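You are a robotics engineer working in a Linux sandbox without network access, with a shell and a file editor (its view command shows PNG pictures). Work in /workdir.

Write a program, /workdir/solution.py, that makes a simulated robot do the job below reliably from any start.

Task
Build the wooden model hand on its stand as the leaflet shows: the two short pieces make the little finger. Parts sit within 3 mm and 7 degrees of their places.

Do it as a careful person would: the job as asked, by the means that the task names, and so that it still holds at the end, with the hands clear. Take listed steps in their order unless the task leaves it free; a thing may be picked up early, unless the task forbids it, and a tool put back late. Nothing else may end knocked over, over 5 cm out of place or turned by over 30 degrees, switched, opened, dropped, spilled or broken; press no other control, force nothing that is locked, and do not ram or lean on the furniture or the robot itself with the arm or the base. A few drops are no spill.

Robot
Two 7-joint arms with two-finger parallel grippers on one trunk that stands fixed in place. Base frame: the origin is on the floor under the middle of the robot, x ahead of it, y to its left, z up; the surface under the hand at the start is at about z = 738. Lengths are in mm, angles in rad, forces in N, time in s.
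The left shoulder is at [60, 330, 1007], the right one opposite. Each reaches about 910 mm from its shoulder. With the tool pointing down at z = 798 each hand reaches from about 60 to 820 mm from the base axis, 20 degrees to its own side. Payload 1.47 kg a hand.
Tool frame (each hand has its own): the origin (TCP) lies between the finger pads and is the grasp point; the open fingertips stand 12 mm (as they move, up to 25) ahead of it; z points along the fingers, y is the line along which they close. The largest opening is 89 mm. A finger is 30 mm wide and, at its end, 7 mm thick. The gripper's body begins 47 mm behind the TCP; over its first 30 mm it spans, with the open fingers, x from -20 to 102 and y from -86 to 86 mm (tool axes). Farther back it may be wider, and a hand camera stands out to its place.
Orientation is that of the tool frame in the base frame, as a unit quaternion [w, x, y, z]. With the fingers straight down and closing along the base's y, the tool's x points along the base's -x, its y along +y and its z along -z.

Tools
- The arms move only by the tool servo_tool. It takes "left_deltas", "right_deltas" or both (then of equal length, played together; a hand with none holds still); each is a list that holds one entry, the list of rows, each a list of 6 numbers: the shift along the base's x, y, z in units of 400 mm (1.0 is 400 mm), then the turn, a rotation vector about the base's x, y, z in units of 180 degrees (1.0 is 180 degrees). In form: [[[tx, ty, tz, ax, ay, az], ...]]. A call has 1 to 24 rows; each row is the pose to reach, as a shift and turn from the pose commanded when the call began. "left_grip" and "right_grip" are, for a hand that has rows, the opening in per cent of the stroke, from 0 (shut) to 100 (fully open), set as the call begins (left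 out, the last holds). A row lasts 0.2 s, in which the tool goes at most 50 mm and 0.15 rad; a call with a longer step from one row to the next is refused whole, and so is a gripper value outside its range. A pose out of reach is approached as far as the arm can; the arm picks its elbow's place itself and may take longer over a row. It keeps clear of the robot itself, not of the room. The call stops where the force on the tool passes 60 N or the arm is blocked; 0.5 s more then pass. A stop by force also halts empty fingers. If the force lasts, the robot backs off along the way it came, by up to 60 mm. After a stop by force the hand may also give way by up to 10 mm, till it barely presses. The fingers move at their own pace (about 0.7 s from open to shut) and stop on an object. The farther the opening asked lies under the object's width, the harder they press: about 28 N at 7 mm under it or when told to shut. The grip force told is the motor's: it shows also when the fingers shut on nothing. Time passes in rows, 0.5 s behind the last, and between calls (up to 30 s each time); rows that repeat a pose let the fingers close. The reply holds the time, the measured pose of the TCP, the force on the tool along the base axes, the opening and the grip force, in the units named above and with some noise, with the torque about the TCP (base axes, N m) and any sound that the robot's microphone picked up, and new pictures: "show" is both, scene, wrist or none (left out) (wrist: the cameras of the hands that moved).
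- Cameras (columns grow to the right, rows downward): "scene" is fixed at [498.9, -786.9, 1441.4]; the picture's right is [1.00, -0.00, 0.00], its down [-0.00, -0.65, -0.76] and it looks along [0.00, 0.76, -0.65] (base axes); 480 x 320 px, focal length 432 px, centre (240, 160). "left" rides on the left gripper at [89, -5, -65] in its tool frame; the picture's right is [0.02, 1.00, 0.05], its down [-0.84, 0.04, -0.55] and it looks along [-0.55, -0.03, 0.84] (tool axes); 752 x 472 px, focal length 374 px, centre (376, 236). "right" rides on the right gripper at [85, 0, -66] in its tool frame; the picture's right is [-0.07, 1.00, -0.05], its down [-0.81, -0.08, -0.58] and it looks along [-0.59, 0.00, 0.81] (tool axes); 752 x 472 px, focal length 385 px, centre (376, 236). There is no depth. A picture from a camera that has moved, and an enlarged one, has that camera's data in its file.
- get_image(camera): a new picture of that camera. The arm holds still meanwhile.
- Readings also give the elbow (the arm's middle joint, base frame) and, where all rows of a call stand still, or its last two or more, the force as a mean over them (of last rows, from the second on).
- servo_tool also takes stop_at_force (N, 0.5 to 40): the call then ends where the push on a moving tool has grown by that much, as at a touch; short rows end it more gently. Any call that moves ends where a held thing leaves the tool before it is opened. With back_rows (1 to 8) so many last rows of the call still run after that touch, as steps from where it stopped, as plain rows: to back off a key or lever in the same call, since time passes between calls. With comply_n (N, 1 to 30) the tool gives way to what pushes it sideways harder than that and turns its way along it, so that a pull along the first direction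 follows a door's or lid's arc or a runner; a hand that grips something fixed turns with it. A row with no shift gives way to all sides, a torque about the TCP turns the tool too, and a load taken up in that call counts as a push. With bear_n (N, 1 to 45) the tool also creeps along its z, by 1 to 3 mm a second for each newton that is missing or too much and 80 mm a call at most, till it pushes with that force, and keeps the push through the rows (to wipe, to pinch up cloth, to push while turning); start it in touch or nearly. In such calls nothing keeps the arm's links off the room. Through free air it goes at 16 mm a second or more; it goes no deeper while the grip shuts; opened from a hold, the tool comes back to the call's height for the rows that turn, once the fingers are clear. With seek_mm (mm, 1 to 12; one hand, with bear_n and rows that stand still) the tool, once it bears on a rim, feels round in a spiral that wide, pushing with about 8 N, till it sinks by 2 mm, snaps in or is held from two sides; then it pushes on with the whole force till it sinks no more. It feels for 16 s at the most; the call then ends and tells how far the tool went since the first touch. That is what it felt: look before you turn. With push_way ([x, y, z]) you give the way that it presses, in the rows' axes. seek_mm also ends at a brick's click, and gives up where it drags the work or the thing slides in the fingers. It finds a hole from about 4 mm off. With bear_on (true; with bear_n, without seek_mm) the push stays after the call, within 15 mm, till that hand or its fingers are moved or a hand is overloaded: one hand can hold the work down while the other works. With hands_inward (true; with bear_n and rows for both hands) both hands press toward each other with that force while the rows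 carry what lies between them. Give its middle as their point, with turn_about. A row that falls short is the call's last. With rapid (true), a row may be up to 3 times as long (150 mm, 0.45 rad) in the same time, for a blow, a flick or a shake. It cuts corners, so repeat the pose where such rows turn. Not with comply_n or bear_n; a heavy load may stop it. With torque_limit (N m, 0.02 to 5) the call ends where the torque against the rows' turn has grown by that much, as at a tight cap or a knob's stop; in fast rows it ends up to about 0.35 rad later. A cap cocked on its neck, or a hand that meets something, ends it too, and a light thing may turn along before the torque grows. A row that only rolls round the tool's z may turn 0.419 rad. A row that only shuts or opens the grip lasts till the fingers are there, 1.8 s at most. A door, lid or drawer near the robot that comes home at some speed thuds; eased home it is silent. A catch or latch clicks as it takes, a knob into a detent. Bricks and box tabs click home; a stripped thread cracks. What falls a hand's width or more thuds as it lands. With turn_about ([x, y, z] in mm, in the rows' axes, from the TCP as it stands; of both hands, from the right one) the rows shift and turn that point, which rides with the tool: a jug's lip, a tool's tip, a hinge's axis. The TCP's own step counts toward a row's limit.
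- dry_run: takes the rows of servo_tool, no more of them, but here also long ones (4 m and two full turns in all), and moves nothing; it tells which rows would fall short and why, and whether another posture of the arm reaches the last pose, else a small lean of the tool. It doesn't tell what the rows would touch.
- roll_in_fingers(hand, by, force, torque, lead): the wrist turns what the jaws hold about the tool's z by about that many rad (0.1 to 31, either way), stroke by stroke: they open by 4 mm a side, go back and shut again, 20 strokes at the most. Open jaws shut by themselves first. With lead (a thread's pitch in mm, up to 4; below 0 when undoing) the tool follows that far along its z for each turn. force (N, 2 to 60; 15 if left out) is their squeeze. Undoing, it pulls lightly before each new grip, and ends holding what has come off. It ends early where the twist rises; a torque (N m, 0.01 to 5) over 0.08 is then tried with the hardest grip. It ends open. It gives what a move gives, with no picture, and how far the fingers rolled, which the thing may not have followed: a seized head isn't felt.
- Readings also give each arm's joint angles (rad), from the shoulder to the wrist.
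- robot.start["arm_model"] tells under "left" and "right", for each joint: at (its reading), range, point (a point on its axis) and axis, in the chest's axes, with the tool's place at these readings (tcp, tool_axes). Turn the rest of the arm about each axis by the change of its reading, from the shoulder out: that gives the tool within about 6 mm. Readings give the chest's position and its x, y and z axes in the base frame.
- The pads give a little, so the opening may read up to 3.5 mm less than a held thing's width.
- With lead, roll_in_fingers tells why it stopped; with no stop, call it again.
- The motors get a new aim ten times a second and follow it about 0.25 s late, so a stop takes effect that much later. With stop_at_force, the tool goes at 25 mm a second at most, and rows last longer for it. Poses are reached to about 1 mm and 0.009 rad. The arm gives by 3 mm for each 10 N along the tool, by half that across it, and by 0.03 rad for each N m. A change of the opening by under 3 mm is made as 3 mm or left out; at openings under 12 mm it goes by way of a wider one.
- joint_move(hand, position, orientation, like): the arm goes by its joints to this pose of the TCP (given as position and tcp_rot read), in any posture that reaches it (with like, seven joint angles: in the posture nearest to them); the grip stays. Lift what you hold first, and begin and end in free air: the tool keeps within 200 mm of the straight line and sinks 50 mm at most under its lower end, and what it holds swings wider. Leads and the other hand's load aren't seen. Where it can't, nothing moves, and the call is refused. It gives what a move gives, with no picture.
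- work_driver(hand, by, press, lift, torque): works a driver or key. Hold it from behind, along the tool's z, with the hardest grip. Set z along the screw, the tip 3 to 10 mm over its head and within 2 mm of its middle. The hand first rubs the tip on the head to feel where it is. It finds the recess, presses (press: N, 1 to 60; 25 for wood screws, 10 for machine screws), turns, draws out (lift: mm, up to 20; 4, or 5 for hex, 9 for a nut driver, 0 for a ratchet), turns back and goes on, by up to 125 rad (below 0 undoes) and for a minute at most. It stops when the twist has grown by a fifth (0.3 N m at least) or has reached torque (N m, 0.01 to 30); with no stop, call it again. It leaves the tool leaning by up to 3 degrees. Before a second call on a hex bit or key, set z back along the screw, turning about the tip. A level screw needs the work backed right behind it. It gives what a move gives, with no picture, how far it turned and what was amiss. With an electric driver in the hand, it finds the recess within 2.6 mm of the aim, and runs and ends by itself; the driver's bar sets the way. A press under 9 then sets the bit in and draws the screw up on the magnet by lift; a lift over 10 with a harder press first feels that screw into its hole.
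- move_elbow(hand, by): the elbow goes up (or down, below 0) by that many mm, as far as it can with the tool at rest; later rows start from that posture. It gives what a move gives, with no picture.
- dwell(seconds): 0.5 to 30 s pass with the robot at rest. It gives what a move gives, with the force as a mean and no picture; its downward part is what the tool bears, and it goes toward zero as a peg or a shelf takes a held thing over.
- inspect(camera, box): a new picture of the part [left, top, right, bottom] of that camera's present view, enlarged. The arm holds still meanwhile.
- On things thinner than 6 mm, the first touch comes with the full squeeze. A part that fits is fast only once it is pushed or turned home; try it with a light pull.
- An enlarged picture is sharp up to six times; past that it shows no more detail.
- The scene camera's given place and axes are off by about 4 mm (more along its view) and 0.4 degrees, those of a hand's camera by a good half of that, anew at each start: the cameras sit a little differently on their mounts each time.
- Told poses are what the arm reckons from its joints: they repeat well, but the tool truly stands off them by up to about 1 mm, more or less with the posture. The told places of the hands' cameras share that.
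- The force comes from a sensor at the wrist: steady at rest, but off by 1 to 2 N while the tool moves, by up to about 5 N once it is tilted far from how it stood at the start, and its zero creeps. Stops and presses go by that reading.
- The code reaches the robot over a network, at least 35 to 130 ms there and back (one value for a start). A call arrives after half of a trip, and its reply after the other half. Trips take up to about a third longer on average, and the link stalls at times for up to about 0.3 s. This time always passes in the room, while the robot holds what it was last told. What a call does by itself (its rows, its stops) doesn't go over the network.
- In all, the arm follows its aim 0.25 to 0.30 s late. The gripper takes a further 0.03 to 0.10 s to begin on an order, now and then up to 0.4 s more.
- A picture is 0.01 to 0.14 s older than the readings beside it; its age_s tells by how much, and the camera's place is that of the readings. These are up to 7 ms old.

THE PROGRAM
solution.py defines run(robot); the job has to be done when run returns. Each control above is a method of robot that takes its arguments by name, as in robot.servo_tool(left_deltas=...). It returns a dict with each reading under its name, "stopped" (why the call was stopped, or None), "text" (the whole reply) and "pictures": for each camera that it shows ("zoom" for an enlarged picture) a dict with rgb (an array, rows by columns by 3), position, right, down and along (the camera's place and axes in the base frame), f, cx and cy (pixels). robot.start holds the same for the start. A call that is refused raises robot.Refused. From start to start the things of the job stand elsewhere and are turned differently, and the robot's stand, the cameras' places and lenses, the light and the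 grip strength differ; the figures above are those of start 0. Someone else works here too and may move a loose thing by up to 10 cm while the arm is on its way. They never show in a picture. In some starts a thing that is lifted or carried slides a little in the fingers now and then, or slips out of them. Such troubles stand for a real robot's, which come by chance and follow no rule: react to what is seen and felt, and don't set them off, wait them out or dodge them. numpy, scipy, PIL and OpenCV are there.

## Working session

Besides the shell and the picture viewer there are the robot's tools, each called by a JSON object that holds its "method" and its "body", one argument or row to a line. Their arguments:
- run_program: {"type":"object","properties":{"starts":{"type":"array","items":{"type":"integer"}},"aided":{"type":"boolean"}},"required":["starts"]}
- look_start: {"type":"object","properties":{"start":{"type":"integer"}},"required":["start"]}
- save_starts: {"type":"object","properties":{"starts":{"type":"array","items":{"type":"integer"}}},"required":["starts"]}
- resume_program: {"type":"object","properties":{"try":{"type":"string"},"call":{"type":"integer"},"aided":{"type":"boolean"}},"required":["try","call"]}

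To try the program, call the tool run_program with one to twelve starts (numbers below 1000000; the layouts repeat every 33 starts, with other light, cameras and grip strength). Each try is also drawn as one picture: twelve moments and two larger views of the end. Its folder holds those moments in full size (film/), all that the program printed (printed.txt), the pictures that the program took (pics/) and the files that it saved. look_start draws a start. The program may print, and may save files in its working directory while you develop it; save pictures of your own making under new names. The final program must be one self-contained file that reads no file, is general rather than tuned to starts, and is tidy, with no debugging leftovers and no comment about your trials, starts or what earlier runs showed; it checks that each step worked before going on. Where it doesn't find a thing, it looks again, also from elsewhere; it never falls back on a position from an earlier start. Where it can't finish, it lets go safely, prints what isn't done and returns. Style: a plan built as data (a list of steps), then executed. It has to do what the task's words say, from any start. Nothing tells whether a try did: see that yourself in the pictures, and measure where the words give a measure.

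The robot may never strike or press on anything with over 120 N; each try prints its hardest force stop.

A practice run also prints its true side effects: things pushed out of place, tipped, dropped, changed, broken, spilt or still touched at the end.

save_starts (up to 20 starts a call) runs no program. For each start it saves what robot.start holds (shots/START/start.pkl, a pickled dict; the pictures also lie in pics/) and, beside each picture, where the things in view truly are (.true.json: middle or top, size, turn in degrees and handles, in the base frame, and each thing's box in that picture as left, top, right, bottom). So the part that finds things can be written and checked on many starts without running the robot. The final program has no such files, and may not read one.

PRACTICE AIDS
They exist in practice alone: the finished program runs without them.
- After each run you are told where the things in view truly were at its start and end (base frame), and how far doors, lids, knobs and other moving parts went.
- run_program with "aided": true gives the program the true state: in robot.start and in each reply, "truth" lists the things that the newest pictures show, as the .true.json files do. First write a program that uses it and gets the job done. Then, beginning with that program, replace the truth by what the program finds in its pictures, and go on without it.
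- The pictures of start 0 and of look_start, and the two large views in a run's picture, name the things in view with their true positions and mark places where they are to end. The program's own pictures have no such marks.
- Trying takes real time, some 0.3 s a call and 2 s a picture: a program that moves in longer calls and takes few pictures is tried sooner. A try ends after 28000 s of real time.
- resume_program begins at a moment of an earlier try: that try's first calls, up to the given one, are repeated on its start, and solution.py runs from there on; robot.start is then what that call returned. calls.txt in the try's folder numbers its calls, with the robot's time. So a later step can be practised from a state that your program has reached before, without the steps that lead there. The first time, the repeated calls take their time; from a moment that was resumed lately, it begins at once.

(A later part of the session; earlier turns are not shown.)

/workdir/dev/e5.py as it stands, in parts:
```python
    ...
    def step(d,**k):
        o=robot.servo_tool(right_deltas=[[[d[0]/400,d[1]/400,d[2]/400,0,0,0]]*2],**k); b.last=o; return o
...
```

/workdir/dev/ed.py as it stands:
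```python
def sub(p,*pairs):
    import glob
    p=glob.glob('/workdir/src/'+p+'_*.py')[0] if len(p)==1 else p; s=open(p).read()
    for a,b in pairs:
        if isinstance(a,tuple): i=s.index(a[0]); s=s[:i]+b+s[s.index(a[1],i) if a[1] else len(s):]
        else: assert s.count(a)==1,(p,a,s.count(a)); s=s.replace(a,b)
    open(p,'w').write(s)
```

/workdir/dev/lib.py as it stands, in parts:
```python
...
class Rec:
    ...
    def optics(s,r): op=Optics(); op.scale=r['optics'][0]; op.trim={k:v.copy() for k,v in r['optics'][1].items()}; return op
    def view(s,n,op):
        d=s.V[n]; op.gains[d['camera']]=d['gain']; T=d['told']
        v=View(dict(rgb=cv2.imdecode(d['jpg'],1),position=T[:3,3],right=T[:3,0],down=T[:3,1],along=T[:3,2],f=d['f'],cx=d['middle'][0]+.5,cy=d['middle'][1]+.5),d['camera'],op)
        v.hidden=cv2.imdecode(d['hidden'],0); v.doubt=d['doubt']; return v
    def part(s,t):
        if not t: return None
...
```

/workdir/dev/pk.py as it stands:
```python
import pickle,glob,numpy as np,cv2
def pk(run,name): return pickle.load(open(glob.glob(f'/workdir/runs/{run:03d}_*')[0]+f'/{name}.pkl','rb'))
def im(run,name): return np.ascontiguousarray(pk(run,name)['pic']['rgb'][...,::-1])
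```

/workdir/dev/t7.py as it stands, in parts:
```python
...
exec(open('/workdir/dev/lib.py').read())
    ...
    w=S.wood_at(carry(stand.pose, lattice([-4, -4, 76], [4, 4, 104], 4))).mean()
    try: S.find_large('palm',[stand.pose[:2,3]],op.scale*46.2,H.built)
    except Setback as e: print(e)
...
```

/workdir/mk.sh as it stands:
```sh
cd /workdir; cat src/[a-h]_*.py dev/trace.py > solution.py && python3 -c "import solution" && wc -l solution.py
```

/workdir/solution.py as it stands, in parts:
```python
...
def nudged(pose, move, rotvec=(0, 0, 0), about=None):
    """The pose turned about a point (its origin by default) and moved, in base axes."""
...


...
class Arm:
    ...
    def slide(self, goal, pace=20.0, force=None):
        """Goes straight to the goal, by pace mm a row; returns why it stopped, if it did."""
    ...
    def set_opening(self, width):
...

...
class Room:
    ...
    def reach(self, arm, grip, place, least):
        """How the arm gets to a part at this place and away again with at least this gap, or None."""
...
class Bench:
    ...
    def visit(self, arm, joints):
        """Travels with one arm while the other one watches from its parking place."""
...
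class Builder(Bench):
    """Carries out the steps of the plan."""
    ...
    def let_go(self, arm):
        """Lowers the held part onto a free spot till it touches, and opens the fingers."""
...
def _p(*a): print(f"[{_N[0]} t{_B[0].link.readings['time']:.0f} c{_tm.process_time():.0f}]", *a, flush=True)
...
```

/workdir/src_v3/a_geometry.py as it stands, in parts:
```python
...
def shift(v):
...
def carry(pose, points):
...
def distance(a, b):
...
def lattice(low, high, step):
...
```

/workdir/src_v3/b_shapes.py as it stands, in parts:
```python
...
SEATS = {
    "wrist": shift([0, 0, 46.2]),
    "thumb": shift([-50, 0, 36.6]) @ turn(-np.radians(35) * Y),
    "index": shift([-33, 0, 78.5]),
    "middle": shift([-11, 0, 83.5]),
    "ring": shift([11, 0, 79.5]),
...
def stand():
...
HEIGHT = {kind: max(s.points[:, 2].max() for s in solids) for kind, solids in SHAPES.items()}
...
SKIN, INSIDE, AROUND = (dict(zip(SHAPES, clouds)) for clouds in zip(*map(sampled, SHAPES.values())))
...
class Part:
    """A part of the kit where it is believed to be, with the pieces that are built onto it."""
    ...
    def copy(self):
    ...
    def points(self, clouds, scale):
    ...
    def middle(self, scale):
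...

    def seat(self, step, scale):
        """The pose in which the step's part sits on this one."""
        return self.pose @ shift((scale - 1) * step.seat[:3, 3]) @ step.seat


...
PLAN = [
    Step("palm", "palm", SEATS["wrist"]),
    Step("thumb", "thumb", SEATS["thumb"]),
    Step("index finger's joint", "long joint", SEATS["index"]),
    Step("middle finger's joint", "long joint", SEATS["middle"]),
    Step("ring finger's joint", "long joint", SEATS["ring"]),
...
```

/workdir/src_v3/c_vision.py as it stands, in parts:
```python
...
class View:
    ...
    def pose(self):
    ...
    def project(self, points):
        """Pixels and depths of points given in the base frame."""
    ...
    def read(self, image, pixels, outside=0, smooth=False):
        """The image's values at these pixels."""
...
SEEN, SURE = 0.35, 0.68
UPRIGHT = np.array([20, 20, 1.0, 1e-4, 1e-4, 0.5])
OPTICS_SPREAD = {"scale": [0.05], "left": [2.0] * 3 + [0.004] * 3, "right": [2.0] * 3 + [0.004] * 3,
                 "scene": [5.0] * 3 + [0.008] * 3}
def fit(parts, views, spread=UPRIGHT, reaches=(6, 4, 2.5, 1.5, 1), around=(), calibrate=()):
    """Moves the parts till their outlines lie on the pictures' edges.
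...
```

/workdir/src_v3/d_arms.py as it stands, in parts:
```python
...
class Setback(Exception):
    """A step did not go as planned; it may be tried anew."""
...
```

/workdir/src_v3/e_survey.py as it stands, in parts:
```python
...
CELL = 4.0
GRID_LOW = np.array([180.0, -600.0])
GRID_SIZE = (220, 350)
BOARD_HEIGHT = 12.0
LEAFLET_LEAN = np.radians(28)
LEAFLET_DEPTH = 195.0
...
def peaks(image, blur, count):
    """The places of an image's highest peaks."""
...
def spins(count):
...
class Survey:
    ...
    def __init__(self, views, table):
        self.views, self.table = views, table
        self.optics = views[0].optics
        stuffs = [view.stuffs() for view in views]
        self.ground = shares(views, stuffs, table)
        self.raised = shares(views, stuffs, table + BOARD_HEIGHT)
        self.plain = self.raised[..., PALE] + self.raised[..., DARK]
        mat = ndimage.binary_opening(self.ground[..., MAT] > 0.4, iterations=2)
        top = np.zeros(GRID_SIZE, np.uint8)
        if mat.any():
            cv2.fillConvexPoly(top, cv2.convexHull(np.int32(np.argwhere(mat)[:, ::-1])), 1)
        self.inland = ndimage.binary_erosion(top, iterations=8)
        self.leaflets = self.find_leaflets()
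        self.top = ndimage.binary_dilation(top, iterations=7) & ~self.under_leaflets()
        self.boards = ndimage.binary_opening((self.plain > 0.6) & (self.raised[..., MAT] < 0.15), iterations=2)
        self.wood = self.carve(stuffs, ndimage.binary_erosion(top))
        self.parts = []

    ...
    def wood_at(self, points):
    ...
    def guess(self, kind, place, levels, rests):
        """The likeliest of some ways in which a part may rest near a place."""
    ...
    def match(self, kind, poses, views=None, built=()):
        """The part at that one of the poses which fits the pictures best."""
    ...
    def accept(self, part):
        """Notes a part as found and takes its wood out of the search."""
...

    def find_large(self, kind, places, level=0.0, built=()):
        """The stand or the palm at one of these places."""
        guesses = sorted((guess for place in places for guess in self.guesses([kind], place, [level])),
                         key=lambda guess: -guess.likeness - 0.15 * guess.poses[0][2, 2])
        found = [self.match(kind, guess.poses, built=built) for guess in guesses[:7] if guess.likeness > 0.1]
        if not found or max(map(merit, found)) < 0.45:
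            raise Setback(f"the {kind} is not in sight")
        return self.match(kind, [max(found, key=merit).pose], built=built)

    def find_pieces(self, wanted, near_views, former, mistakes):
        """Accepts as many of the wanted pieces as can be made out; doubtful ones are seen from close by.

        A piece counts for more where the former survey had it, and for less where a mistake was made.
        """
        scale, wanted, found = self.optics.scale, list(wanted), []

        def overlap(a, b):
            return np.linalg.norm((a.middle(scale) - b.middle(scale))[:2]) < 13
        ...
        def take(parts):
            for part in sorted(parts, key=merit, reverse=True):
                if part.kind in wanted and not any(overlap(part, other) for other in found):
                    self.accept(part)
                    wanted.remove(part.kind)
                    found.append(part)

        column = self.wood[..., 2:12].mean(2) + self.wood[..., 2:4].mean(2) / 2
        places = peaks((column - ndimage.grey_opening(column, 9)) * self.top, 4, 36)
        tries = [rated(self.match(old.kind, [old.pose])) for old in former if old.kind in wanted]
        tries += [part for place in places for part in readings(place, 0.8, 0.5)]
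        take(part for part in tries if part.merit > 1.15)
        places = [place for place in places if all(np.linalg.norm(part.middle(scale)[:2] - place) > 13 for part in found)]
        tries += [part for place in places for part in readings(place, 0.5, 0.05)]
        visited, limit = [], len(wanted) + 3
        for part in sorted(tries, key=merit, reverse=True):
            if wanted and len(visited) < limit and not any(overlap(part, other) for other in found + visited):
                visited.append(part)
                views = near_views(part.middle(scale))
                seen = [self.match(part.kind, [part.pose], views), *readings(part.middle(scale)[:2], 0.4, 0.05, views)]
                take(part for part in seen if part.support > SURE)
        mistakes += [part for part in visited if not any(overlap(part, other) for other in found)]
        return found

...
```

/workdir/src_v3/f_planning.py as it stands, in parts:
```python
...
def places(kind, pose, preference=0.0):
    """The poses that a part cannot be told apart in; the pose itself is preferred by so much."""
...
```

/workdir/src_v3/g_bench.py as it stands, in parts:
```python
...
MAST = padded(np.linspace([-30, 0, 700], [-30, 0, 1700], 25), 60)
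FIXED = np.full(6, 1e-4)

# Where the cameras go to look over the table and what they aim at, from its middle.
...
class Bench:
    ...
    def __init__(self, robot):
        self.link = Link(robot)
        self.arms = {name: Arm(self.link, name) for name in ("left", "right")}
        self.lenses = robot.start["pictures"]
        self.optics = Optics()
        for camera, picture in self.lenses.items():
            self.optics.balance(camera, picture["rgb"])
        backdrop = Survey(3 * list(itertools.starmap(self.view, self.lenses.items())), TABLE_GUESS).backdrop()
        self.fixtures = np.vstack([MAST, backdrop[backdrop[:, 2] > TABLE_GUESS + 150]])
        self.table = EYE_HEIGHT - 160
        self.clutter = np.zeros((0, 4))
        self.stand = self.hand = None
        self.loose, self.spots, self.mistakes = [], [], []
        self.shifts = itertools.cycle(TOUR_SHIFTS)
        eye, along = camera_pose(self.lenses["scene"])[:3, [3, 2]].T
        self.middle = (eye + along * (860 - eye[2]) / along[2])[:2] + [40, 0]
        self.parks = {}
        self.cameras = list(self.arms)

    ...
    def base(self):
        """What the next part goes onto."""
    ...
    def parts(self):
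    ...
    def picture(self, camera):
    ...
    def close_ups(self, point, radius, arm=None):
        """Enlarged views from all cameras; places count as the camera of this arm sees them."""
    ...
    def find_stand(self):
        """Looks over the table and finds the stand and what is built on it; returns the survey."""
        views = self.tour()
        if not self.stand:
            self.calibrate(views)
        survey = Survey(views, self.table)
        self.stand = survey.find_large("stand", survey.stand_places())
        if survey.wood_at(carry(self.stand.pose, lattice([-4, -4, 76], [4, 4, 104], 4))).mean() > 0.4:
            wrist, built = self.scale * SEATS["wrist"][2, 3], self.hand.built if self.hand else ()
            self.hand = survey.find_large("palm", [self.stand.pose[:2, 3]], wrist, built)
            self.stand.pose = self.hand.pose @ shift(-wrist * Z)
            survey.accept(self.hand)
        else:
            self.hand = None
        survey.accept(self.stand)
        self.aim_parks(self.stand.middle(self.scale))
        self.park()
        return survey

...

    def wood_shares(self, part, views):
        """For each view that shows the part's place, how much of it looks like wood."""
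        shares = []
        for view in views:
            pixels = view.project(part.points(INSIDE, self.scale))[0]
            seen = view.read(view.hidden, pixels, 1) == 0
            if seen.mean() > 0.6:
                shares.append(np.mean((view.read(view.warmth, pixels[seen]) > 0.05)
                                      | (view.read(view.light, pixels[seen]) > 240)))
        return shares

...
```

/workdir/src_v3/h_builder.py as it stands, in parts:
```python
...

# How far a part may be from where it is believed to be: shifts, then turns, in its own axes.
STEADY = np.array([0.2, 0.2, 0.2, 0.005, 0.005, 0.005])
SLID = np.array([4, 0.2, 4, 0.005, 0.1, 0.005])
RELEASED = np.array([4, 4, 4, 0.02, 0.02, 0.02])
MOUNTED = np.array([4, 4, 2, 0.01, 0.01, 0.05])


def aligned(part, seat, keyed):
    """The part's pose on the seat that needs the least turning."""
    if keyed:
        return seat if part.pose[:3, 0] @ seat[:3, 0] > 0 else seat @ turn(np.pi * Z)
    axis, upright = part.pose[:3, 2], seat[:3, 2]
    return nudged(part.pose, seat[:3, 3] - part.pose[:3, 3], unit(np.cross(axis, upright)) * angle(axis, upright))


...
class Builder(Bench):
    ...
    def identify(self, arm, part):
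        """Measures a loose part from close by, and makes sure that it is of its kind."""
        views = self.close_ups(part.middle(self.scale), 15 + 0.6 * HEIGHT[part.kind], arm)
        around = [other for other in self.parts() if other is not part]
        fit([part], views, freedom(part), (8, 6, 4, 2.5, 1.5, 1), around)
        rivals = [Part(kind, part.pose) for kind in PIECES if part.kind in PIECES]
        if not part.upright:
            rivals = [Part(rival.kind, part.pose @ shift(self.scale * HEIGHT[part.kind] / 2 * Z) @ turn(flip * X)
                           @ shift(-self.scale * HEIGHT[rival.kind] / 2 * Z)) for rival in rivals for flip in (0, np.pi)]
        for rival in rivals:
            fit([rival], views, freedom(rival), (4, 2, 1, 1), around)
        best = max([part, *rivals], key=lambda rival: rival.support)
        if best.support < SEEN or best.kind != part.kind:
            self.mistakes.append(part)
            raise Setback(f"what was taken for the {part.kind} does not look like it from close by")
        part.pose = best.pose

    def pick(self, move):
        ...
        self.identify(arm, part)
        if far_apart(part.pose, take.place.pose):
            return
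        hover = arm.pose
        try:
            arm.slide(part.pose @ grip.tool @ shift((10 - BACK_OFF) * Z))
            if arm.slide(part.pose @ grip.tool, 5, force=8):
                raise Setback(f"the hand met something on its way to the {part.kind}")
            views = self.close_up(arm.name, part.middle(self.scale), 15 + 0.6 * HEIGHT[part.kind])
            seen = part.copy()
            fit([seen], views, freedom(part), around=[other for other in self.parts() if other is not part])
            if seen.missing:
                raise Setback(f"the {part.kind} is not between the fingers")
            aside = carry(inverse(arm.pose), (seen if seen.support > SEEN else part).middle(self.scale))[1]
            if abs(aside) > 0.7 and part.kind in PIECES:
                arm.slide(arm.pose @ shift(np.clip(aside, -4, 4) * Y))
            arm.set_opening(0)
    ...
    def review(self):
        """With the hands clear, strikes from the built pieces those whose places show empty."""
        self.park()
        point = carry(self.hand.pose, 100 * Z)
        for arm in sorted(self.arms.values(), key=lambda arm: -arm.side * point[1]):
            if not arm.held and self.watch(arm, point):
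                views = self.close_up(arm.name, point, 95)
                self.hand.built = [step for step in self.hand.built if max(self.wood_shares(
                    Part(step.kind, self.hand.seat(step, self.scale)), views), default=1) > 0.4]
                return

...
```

View /workdir/dev/sheet.png

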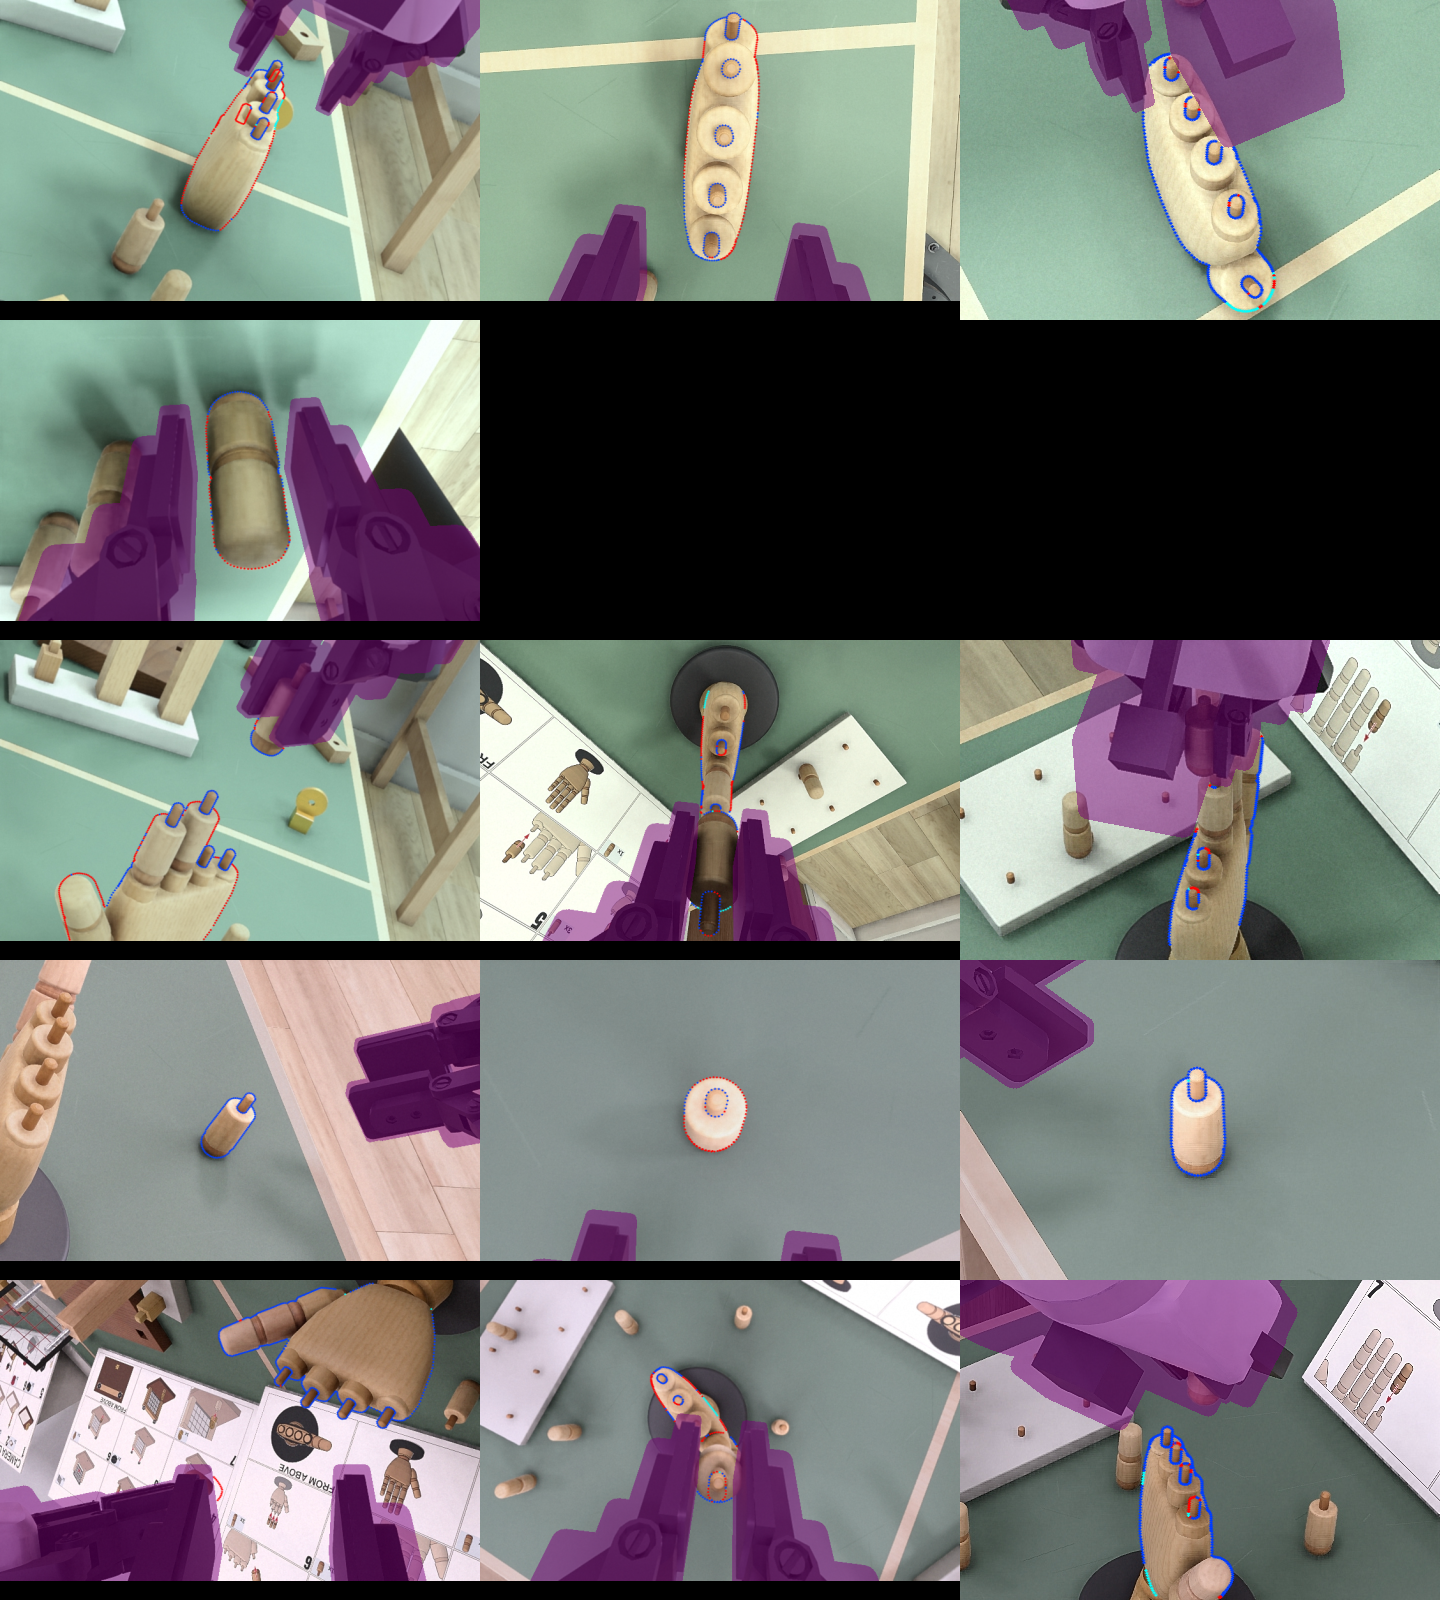

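```bash
cd /workdir && cat > dev/col.py <<'EOF'
exec(open('/workdir/dev/lib.py').read())
for d in sys.argv[1:]:
  R=Rec(d.split('/')[-1]); out={}
  seen=set()
  for r in R.recs:
    if r['who'] in('identify','sits') and r['after'][0][3]>.5 and r['n'] not in seen:
      seen.add(r['n']); op=R.optics(r)
      for k in r['views']:
        v=R.view(k,op); px=v.project(R.part(r['after'][0]).points(INSIDE,op.scale))[0]; s=v.read(v.hidden,px,1)==0
        if s.mean()>.5:
          w=v.read(v.warmth,px[s]); out.setdefault(v.camera,[]).append([np.percentile(w,20),np.percentile(v.read(v.redness,px[s]),20),np.percentile(v.warmth,15),*op.gains[v.camera][::2]])
  print(d[-8:],*[f"{c[0]} w{np.min(a,0)[0]:.3f}/{np.median(a,0)[0]:.3f} r{np.min(a,0)[1]:.3f} mat{np.median(a,0)[2]:.2f} g{np.median(a,0)[3:]} |" for c,a in sorted(out.items())],flush=True)
EOF
python3 dev/col.py runs/020_* & python3 dev/col.py runs/019_* > /tmp/o; wait; cat /tmp/o
```

```text
start208 l w0.040/0.088 r0.006 mat-0.07 g[1.06 1.03] | r w-0.005/0.097 r-0.017 mat-0.07 g[1. 1.] | s w0.032/0.106 r-0.002 mat-0.06 g[1.06 1.  ] |
start209 l w0.026/0.121 r0.013 mat-0.05 g[0.93 1.02] | r w0.032/0.107 r0.016 mat-0.07 g[0.96 1.06] | s w0.104/0.136 r0.035 mat-0.05 g[1.01 0.94] |
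start211 l w-0.012/0.038 r-0.028 mat-0.08 g[0.98 1.03] | r w0.040/0.075 r0.001 mat-0.06 g[0.95 1.05] | s w0.068/0.097 r0.017 mat-0.04 g[1.05 1.02] |
start212 l w0.111/0.171 r0.049 mat-0.03 g[1.06 1.  ] | r w0.107/0.148 r0.044 mat-0.03 g[0.93 1.03] | s w0.134/0.176 r0.045 mat-0.03 g[0.92 1.05] |
start213 l w0.046/0.156 r0.026 mat-0.04 g[1.02 1.  ] | r w0.106/0.120 r-0.006 mat-0.07 g[0.95 1.08] | s w0.120/0.140 r-0.009 mat-0.06 g[0.9  0.96] |
start214 l w0.119/0.143 r0.010 mat-0.05 g[1.02 0.99] | r w0.053/0.126 r0.009 mat-0.05 g[1.02 1.  ] | s w0.111/0.149 r0.019 mat-0.04 g[1.   0.95] |
start215 l w0.045/0.099 r-0.003 mat-0.05 g[0.97 1.02] | r w-0.012/0.089 r-0.027 mat-0.05 g[0.98 1.03] | s w0.089/0.121 r0.030 mat-0.03 g[1.05 1.05] |
start217 l w-0.047/0.120 r-0.018 mat-0.04 g[1.01 1.03] | r w0.042/0.106 r-0.027 mat-0.06 g[0.9  0.94] | s w0.094/0.137 r0.019 mat-0.04 g[1.   1.01] |
start218 l w0.006/0.102 r0.004 mat-0.05 g[0.97 1.07] | r w-0.021/0.110 r-0.010 mat-0.04 g[0.98 1.  ] | s w0.093/0.111 r0.006 mat-0.03 g[0.96 0.94] |
start234 l w0.092/0.115 r-0.026 mat-0.05 g[0.95 1.05] | r w0.066/0.138 r0.040 mat-0.04 g[1.09 1.08] | s w-0.001/0.127 r-0.001 mat-0.05 g[1.01 0.97] |
start243 l w0.113/0.149 r0.015 mat-0.07 g[1. 1.] | r w-0.013/0.122 r-0.008 mat-0.08 g[0.96 1.  ] | s w0.120/0.135 r-0.000 mat-0.07 g[1. 1.] |
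start199 l w0.044/0.120 r0.021 mat-0.08 g[1.01 1.03] | r w0.095/0.115 r0.014 mat-0.09 g[1. 1.] | s w0.113/0.130 r0.042 mat-0.07 g[0.99 0.96] |
start201 l w0.099/0.149 r0.016 mat-0.03 g[1.06 1.01] | r w0.075/0.157 r0.026 mat-0.05 g[0.98 1.04] | s w0.089/0.120 r-0.008 mat-0.06 g[0.91 1.  ] |
start205 l w0.068/0.144 r-0.010 mat-0.03 g[1.01 1.02] | r w0.036/0.130 r-0.013 mat-0.05 g[0.92 0.98] | s w0.104/0.131 r0.028 mat-0.05 g[1.03 1.03] |
start210 l w0.063/0.163 r0.003 mat-0.03 g[0.97 0.98] | r w0.049/0.152 r0.016 mat-0.04 g[0.99 1.08] | s w0.122/0.182 r0.039 mat-0.01 g[1.   0.99] |
start216 l w-0.012/0.145 r-0.015 mat-0.02 g[1.01 1.  ] | r w0.061/0.130 r0.024 mat-0.02 g[1.02 0.92] | s w0.120/0.136 r0.011 mat-0.02 g[0.98 0.96] |
start218 l w0.080/0.120 r0.000 mat-0.03 g[1.   1.04] | r w-0.024/0.108 r-0.012 mat-0.04 g[0.99 1.  ] | s w0.103/0.117 r0.001 mat-0.03 g[0.96 0.94] |
start219 l w0.042/0.129 r0.001 mat-0.04 g[1.01 1.02] | r w0.114/0.149 r0.031 mat-0.03 g[1.02 0.96] | s w0.107/0.138 r0.013 mat-0.03 g[1. 1.] |
start222 l w-0.023/0.079 r-0.032 mat-0.08 g[0.98 1.05] | r w0.107/0.131 r-0.002 mat-0.04 g[0.99 0.96] | s w-0.011/0.125 r-0.003 mat-0.06 g[1.02 1.03] |
```

```bash
cd /workdir && cat > dev/refit.py <<'EOF'
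# refit.py RUN... : repeats the recorded fits with the present code
import os; os.environ['OMP_NUM_THREADS']=os.environ['OPENBLAS_NUM_THREADS']='1'
exec(open('/workdir/dev/lib.py').read()); cv2.setNumThreads(1)
for d in sys.argv[1:]:
  R=Rec(d.split('/')[-1]); seen=set(); pos=[]; neg=[]; riv=[]
  for r in R.recs:
    first_=r['n'] not in seen
    if r['who'] in('identify','sits','pick','sight') and first_ or r['who']=='match' and r['after'][0][3]>.5:
      seen.add(r['n']); op=R.optics(r); P=[R.part(p) for p in r['before']]
      fit(P,[R.view(k,op) for k in r['views']],r['spread'],r['reaches'],[R.part(p) for p in r['around']])
      for p,a in zip(P,r['after']):
        (neg if a[3]<.3 or r['who']=='match' and a[3]<.68 else pos).append([a[3],p.support,distance(p.pose,a[1]),r['n']])
  pos=np.array(pos); neg=np.array(neg).reshape(-1,4); w=pos[pos[:,2].argmax()]
  print(d[-8:],'mean',pos[:,:2].mean(0),'p10',np.percentile(pos[:,:2],10,0),'min',pos[:,:2].min(0),'@%d'%pos[pos[:,1].argmin(),3],'moved %.1f@%d'%(w[2],w[3]),'neg',[x[:,:2].max(0) for x in (neg[neg[:,0]<.3],neg[neg[:,0]>=.3]) if len(x)],flush=True)
EOF
python3 - <<'EOF'
import sys; sys.path.insert(0,'/workdir/dev')
from ed import sub
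sub('c',('''        peak &= np.where(dark | pegs, cue > 0.02, (warmth[:, 1:-5] > 0.04) | (light[:, 1:-5] > 250))
''','''        wooden = ndimage.maximum_filter1d((warmth > 0.04) | (light > 250), 5, origin=2)[:, 1:-5]
        peak &= np.where(dark | pegs, cue > 0.02, wooden)
'''))
import numpy as np
from scipy import ndimage
print(ndimage.maximum_filter1d(np.array([[0,0,0,1,0,0,0,0,0,0]])>0,5,origin=2)*1)
EOF
python3 dev/refit.py runs/020_start211 runs/020_start234 runs/019_start222 & python3 dev/refit.py runs/020_start218 runs/020_start208 runs/020_start215 > /tmp/o; wait; cat /tmp/o
```

```text
[[1 0 0 1 1 1 1 1 0 0]]
start211 mean [0.75 0.82] p10 [0.61 0.71] min [0.43 0.62] @349 moved 1.9@374 neg [array([0.07, 0.07])]
start234 mean [0.85 0.85] p10 [0.79 0.79] min [0.53 0.53] @563 moved 0.1@296 neg [array([0.03, 0.03]), array([0.62, 0.62])]
start222 mean [0.77 0.78] p10 [0.5 0.5] min [0.39 0.4 ] @147 moved 2.5@98 neg [array([0.05, 0.1 ])]
start218 mean [0.84 0.85] p10 [0.73 0.77] min [0.43 0.49] @164 moved 0.5@172 neg [array([0.18, 0.18]), array([0.59, 0.58])]
start208 mean [0.87 0.88] p10 [0.82 0.83] min [0.73 0.74] @309 moved 0.1@93 neg [array([0.05, 0.04])]
start215 mean [0.85 0.86] p10 [0.73 0.76] min [0.66 0.67] @161 moved 1.9@93 neg [array([0.01, 0.02])]
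```

```bash
cd /workdir && cat > /tmp/e3.py <<'EOF'
import sys; sys.path.insert(0,'/workdir/dev')
from ed import sub
sub('c',('5, origin=2)','5, mode="nearest", origin=2)'))
sub('e',
(('    def find_large(self','    def find_pieces'),'''    def best_match(self, kind, poses, built=()):
        part = self.match(kind, poses, built=built) if poses else None
        if not part or part.merit < 0.5:
            raise Setback(f"the {kind} is not in sight")
        return self.match(kind, [part.pose], built=built)

    def find_large(self, kind, places):
        """The stand or the palm at one of these places."""
        guesses = sorted((guess for place in places for guess in self.guesses([kind], place, [0])),
                         key=lambda guess: -guess.likeness - 0.15 * guess.poses[0][2, 2])
        return self.best_match(kind, [pose for guess in guesses[:7] if guess.likeness > 0.1 for pose in guess.poses])

    def find_hand(self, stand, built):
        """The palm on the stand, with these pieces built onto it, or None if the stand is bare."""
        wrist = stand.seat(PLAN[0], self.optics.scale)
        if self.wood_at(carry(wrist, lattice([-4, -4, 30], [4, 4, 58], 4))).mean() < 0.4:
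            return None
        inside = Part("palm", np.eye(4), built).points(INSIDE, self.optics.scale)
        poses = sorted((wrist @ spin for spin in spins(48)), key=lambda pose: -self.wood_at(carry(pose, inside)).mean())
        return self.best_match("palm", poses[:6], built)

'''),
('''        places = peaks((column - ndimage.grey_opening(column, 9)) * self.top, 4, 36)
''','''        places = peaks((column - ndimage.grey_opening(column, 9)) * self.top, 4, 36)
'''),
('''        self.boards = ndimage''','''        self.top[int((FARTHEST - GRID_LOW[0]) / CELL):] = False
        self.boards = ndimage'''),
('''BOARD_HEIGHT = 12.0
''','''FARTHEST = 950.0
BOARD_HEIGHT = 12.0
'''),
('''        for part in sorted(tries, key=merit, reverse=True):
            if wanted and''','''        for part in sorted(tries, key=lambda part: -part.merit - part.support - part.evidence / 150):
            if wanted and'''))
sub('g',(('        if survey.wood_at(carry(self.stand.pose','        survey.accept(self.stand)'),'''        self.hand = survey.find_hand(self.stand, self.base.built)
        if self.hand:
            self.stand.pose = self.hand.pose @ shift(-self.scale * SEATS["wrist"][:3, 3])
            survey.accept(self.hand)
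'''),
('self.loose, self.spots, self.mistakes = [], [], []','self.loose, self.spots, self.mistakes, self.alarms = [], [], [], []'),
(('    def wood_shares',None),'''    def gone(self, part, views):
        """Whether these views show no wood at the part's place, and close-ups no outline of it."""
        shares = []
        for view in views:
            pixels = view.project(part.points(INSIDE, self.scale))[0]
            seen = view.read(view.hidden, pixels, 1) == 0
            if seen.mean() > 0.6:
                shares.append(np.mean((view.read(view.warmth, pixels[seen]) > 0.04)
                                      | (view.read(view.light, pixels[seen]) > 240)))
        if max(shares, default=1) > 0.4:
            return False
        part = part.copy()
        fit([part], self.close_ups(*part.sphere(self.scale)), STEADY, (2.5, 1.5, 1))
        return part.support < SEEN

    def check_unmoved(self):
        """Makes sure that the parts are still in their places; a place that was checked in a survey since is left out."""
        views = [self.picture(name) for name in self.arms]
        for part in self.parts():
            if all(distance(part.pose, pose) > 4 for pose in self.alarms) and self.gone(part, views):
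                self.alarms.append(part.pose)
                raise Setback(f"the {part.kind} is no longer where it was")


'''),
('''FIXED = np.full(6, 1e-4)
''',''))
sub('c',('''UPRIGHT = np.array([20, 20, 1.0, 1e-4, 1e-4, 0.5])
''','''
# How far a part may be from where it is believed to be: shifts, then turns, in its own axes.
FIXED = np.full(6, 1e-4)
UPRIGHT = np.array([20, 20, 1.0, 1e-4, 1e-4, 0.5])
STEADY = np.array([0.2, 0.2, 0.2, 0.005, 0.005, 0.005])
SLID = np.array([4, 0.2, 4, 0.005, 0.1, 0.005])
RELEASED = np.array([4, 4, 4, 0.02, 0.02, 0.02])
MOUNTED = np.array([4, 4, 2, 0.01, 0.01, 0.05])
'''))
sub('b',('''    def seat(self''','''    def sphere(self, scale):
        """The middle and the radius of what a close-up of it should show."""
        return self.middle(scale), 15 + 0.6 * HEIGHT[self.kind]

    def seat(self'''))
sub('h',(('\n# How far a part may be','\n\ndef aligned'),''),
('self.close_ups(part.middle(self.scale), 15 + 0.6 * HEIGHT[part.kind], arm)','self.close_ups(*part.sphere(self.scale), arm)'),
('part.middle(self.scale), 15 + 0.6 * HEIGHT[part.kind])','*part.sphere(self.scale))'),
('''[step for step in self.hand.built if max(self.wood_shares(
                    Part(step.kind, self.hand.seat(step, self.scale)), views), default=1) > 0.4]''','''[step for step in self.hand.built
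                                   if not self.gone(Part(step.kind, self.hand.seat(step, self.scale)), views)]'''))
sub('/workdir/dev/t7.py',("S.find_large('palm',[stand.pose[:2,3]],op.scale*46.2,H.built)","S.find_hand(stand,H.built)"))
EOF
python3 /tmp/e3.py; python3 dev/t7.py 020_start234 020_start218 019_start222 & python3 dev/t7.py 020_start208 020_start211 020_start215 019_start201 >/tmp/o; wait; cat /tmp/o; sed -n 60,90p dev/lib.py
```

```text
020_start234 1 11 stand 0.84 d0.4 wood 1.00 [(1.05, 1, 0), (1.05, 1, 0)]
020_start234 2 11 stand 0.91 d0.3 wood 1.00 [(1.06, 0, 0), (1.06, 1, 0)]
020_start234 3 11 stand 0.87 d0.5 wood 1.00 [(1.07, 0, 0), (1.07, 0, 0)]
020_start234 4 11 stand 0.90 d1.0 wood 1.00 [(1.09, 0, 0), (1.09, 0, 0)]
020_start218 1 11 stand 0.95 d0.5 wood 1.00 [(1.09, 1, 0), (1.09, 1, 0)]
020_start218 2 11 stand 0.99 d0.4 wood 1.00 [(1.14, 0, 0), (1.14, 0, 0)]
020_start218 3 11 stand 0.94 d0.4 wood 1.00 [(1.14, 1, 0), (1.14, 1, 0)]
019_start222 1 11 stand 0.99 d16.6 wood 1.00 [(1.22, 17, 3), (1.22, 17, 3)]
020_start208 1 11 stand 1.06 d0.4 wood 1.00 [(1.22, 0, 0), (1.22, 0, 0)]
020_start208 2 11 stand 1.01 d0.6 wood 1.00 [(1.25, 1, 0), (1.25, 1, 0)]
020_start211 2 11 stand 1.00 d2.3 wood 1.00 [(1.13, 1, 0), (1.13, 1, 0)]
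020_start215 1 11 stand 0.98 d0.5 wood 1.00 [(1.19, 1, 0), (1.19, 1, 0)]
019_start201 1 11 stand 0.90 d0.7 wood 1.00 [(1.06, 1, 0), (1.06, 1, 0)]
019_start201 2 11 stand 0.92 d0.8 wood 1.00 [(1.07, 1, 0), (1.07, 1, 0)]
019_start201 3 11 stand 0.93 d0.5 wood 1.00 [(1.06, 1, 0), (1.05, 1, 0)]
019_start201 4 11 stand 0.99 d0.7 wood 1.00 [(1.09, 1, 0), (1.09, 1, 0)]
019_start201 5 11 stand 0.92 d0.1 wood 1.00 [(1.06, 1, 0), (1.06, 1, 0)]
        for n,(p,g) in r['held'].items(): b.arms[n].held,b.arms[n].grip=s.part(p),Grip(*g)
        return b
def shade(v,o): h=cv2.resize(v.hidden,o.shape[1::-1])>0; o[h]=o[h]//2+np.uint8([60,0,60]); return o
def world(L):
    R=Rec.__new__(Rec); R.start,r=pickle.load(open(f'/workdir/dev/worlds/{L}.pkl','rb')); return R.builder(r)
def plan_view(b,size=250):
    im=np.zeros((400,520,3),np.uint8); at=lambda p:(int((620-p[1])/2.4),int((1100-p[0])/2.4))
    for p in b.clutter[np.argsort(b.clutter[:,2])]:
        h=p[2]-b.table
        if p[3]<40: cv2.circle(im,at(p),1,(120,120,120) if p[3]>10 else (255,120,0) if p[3]==2 else (0,int(max(0,255-1.6*h)),255),-1)
    for q in b.parts():
        for p in q.points(SKIN,b.scale)[::3]: cv2.circle(im,at(p),1,(255,255,255),-1)
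    for p in b.spots: cv2.circle(im,at(p),5,(0,255,0),2)
    return im
```

```bash
cd /workdir && cat > dev/fault.py <<'EOF'
# ---- dev only: lets parts fall on purpose, to practise the recovery
_rng, _plan, _put = [None], {}, Builder.put
def _faulty(self, arm, reach, step):
    if _rng[0] is None:
        r = _rng[0] = np.random.default_rng(int(abs(self.link.robot.start['left_position'][1]) * 10))
        for k in FAULTS(r): _plan[PLAN[k].name] = r.choice(KINDS)
        _p('FAULTS', _plan)
    how = _plan.pop(step.name, None) if step else None
    if how == 'letgo':
        self.visit(arm, reach.loaded); self.let_go(arm); raise Setback('test let go')
    if how:
        if how == 'late': self.visit(arm, reach.loaded); arm.slide(nudged(arm.pose, np.r_[_rng[0].normal(0, 10, 2), 15]))
        if how == 'early': arm.slide(nudged(arm.pose, 30 * Z, _rng[0].normal(0, .2, 3)))
        _p('DROP', how, arm.pose[:3, 3]); arm.set_opening(arm.grip.width + 6); arm.set_opening(0)
    return _put(self, arm, reach, step)
Builder.put = _faulty
FAULTS = lambda r: [0, *r.choice(range(1, 10), 2, replace=False)]
KINDS = ['late', 'early', 'early', 'late', 'letgo']
ACTIONS_PER_STEP = 12
EOF
sh mk.sh; cat dev/fault.py >> solution.py; python3 dev/sim.py 5
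```

```text
2045 solution.py
5 ok   13s j32 l40/0.7 r60/1.0 l40/1.6 l60/2.0 l40/1.9 l20/4.2 r60/1.3 l60/1.8 l40/1.8 l40/2.3
```

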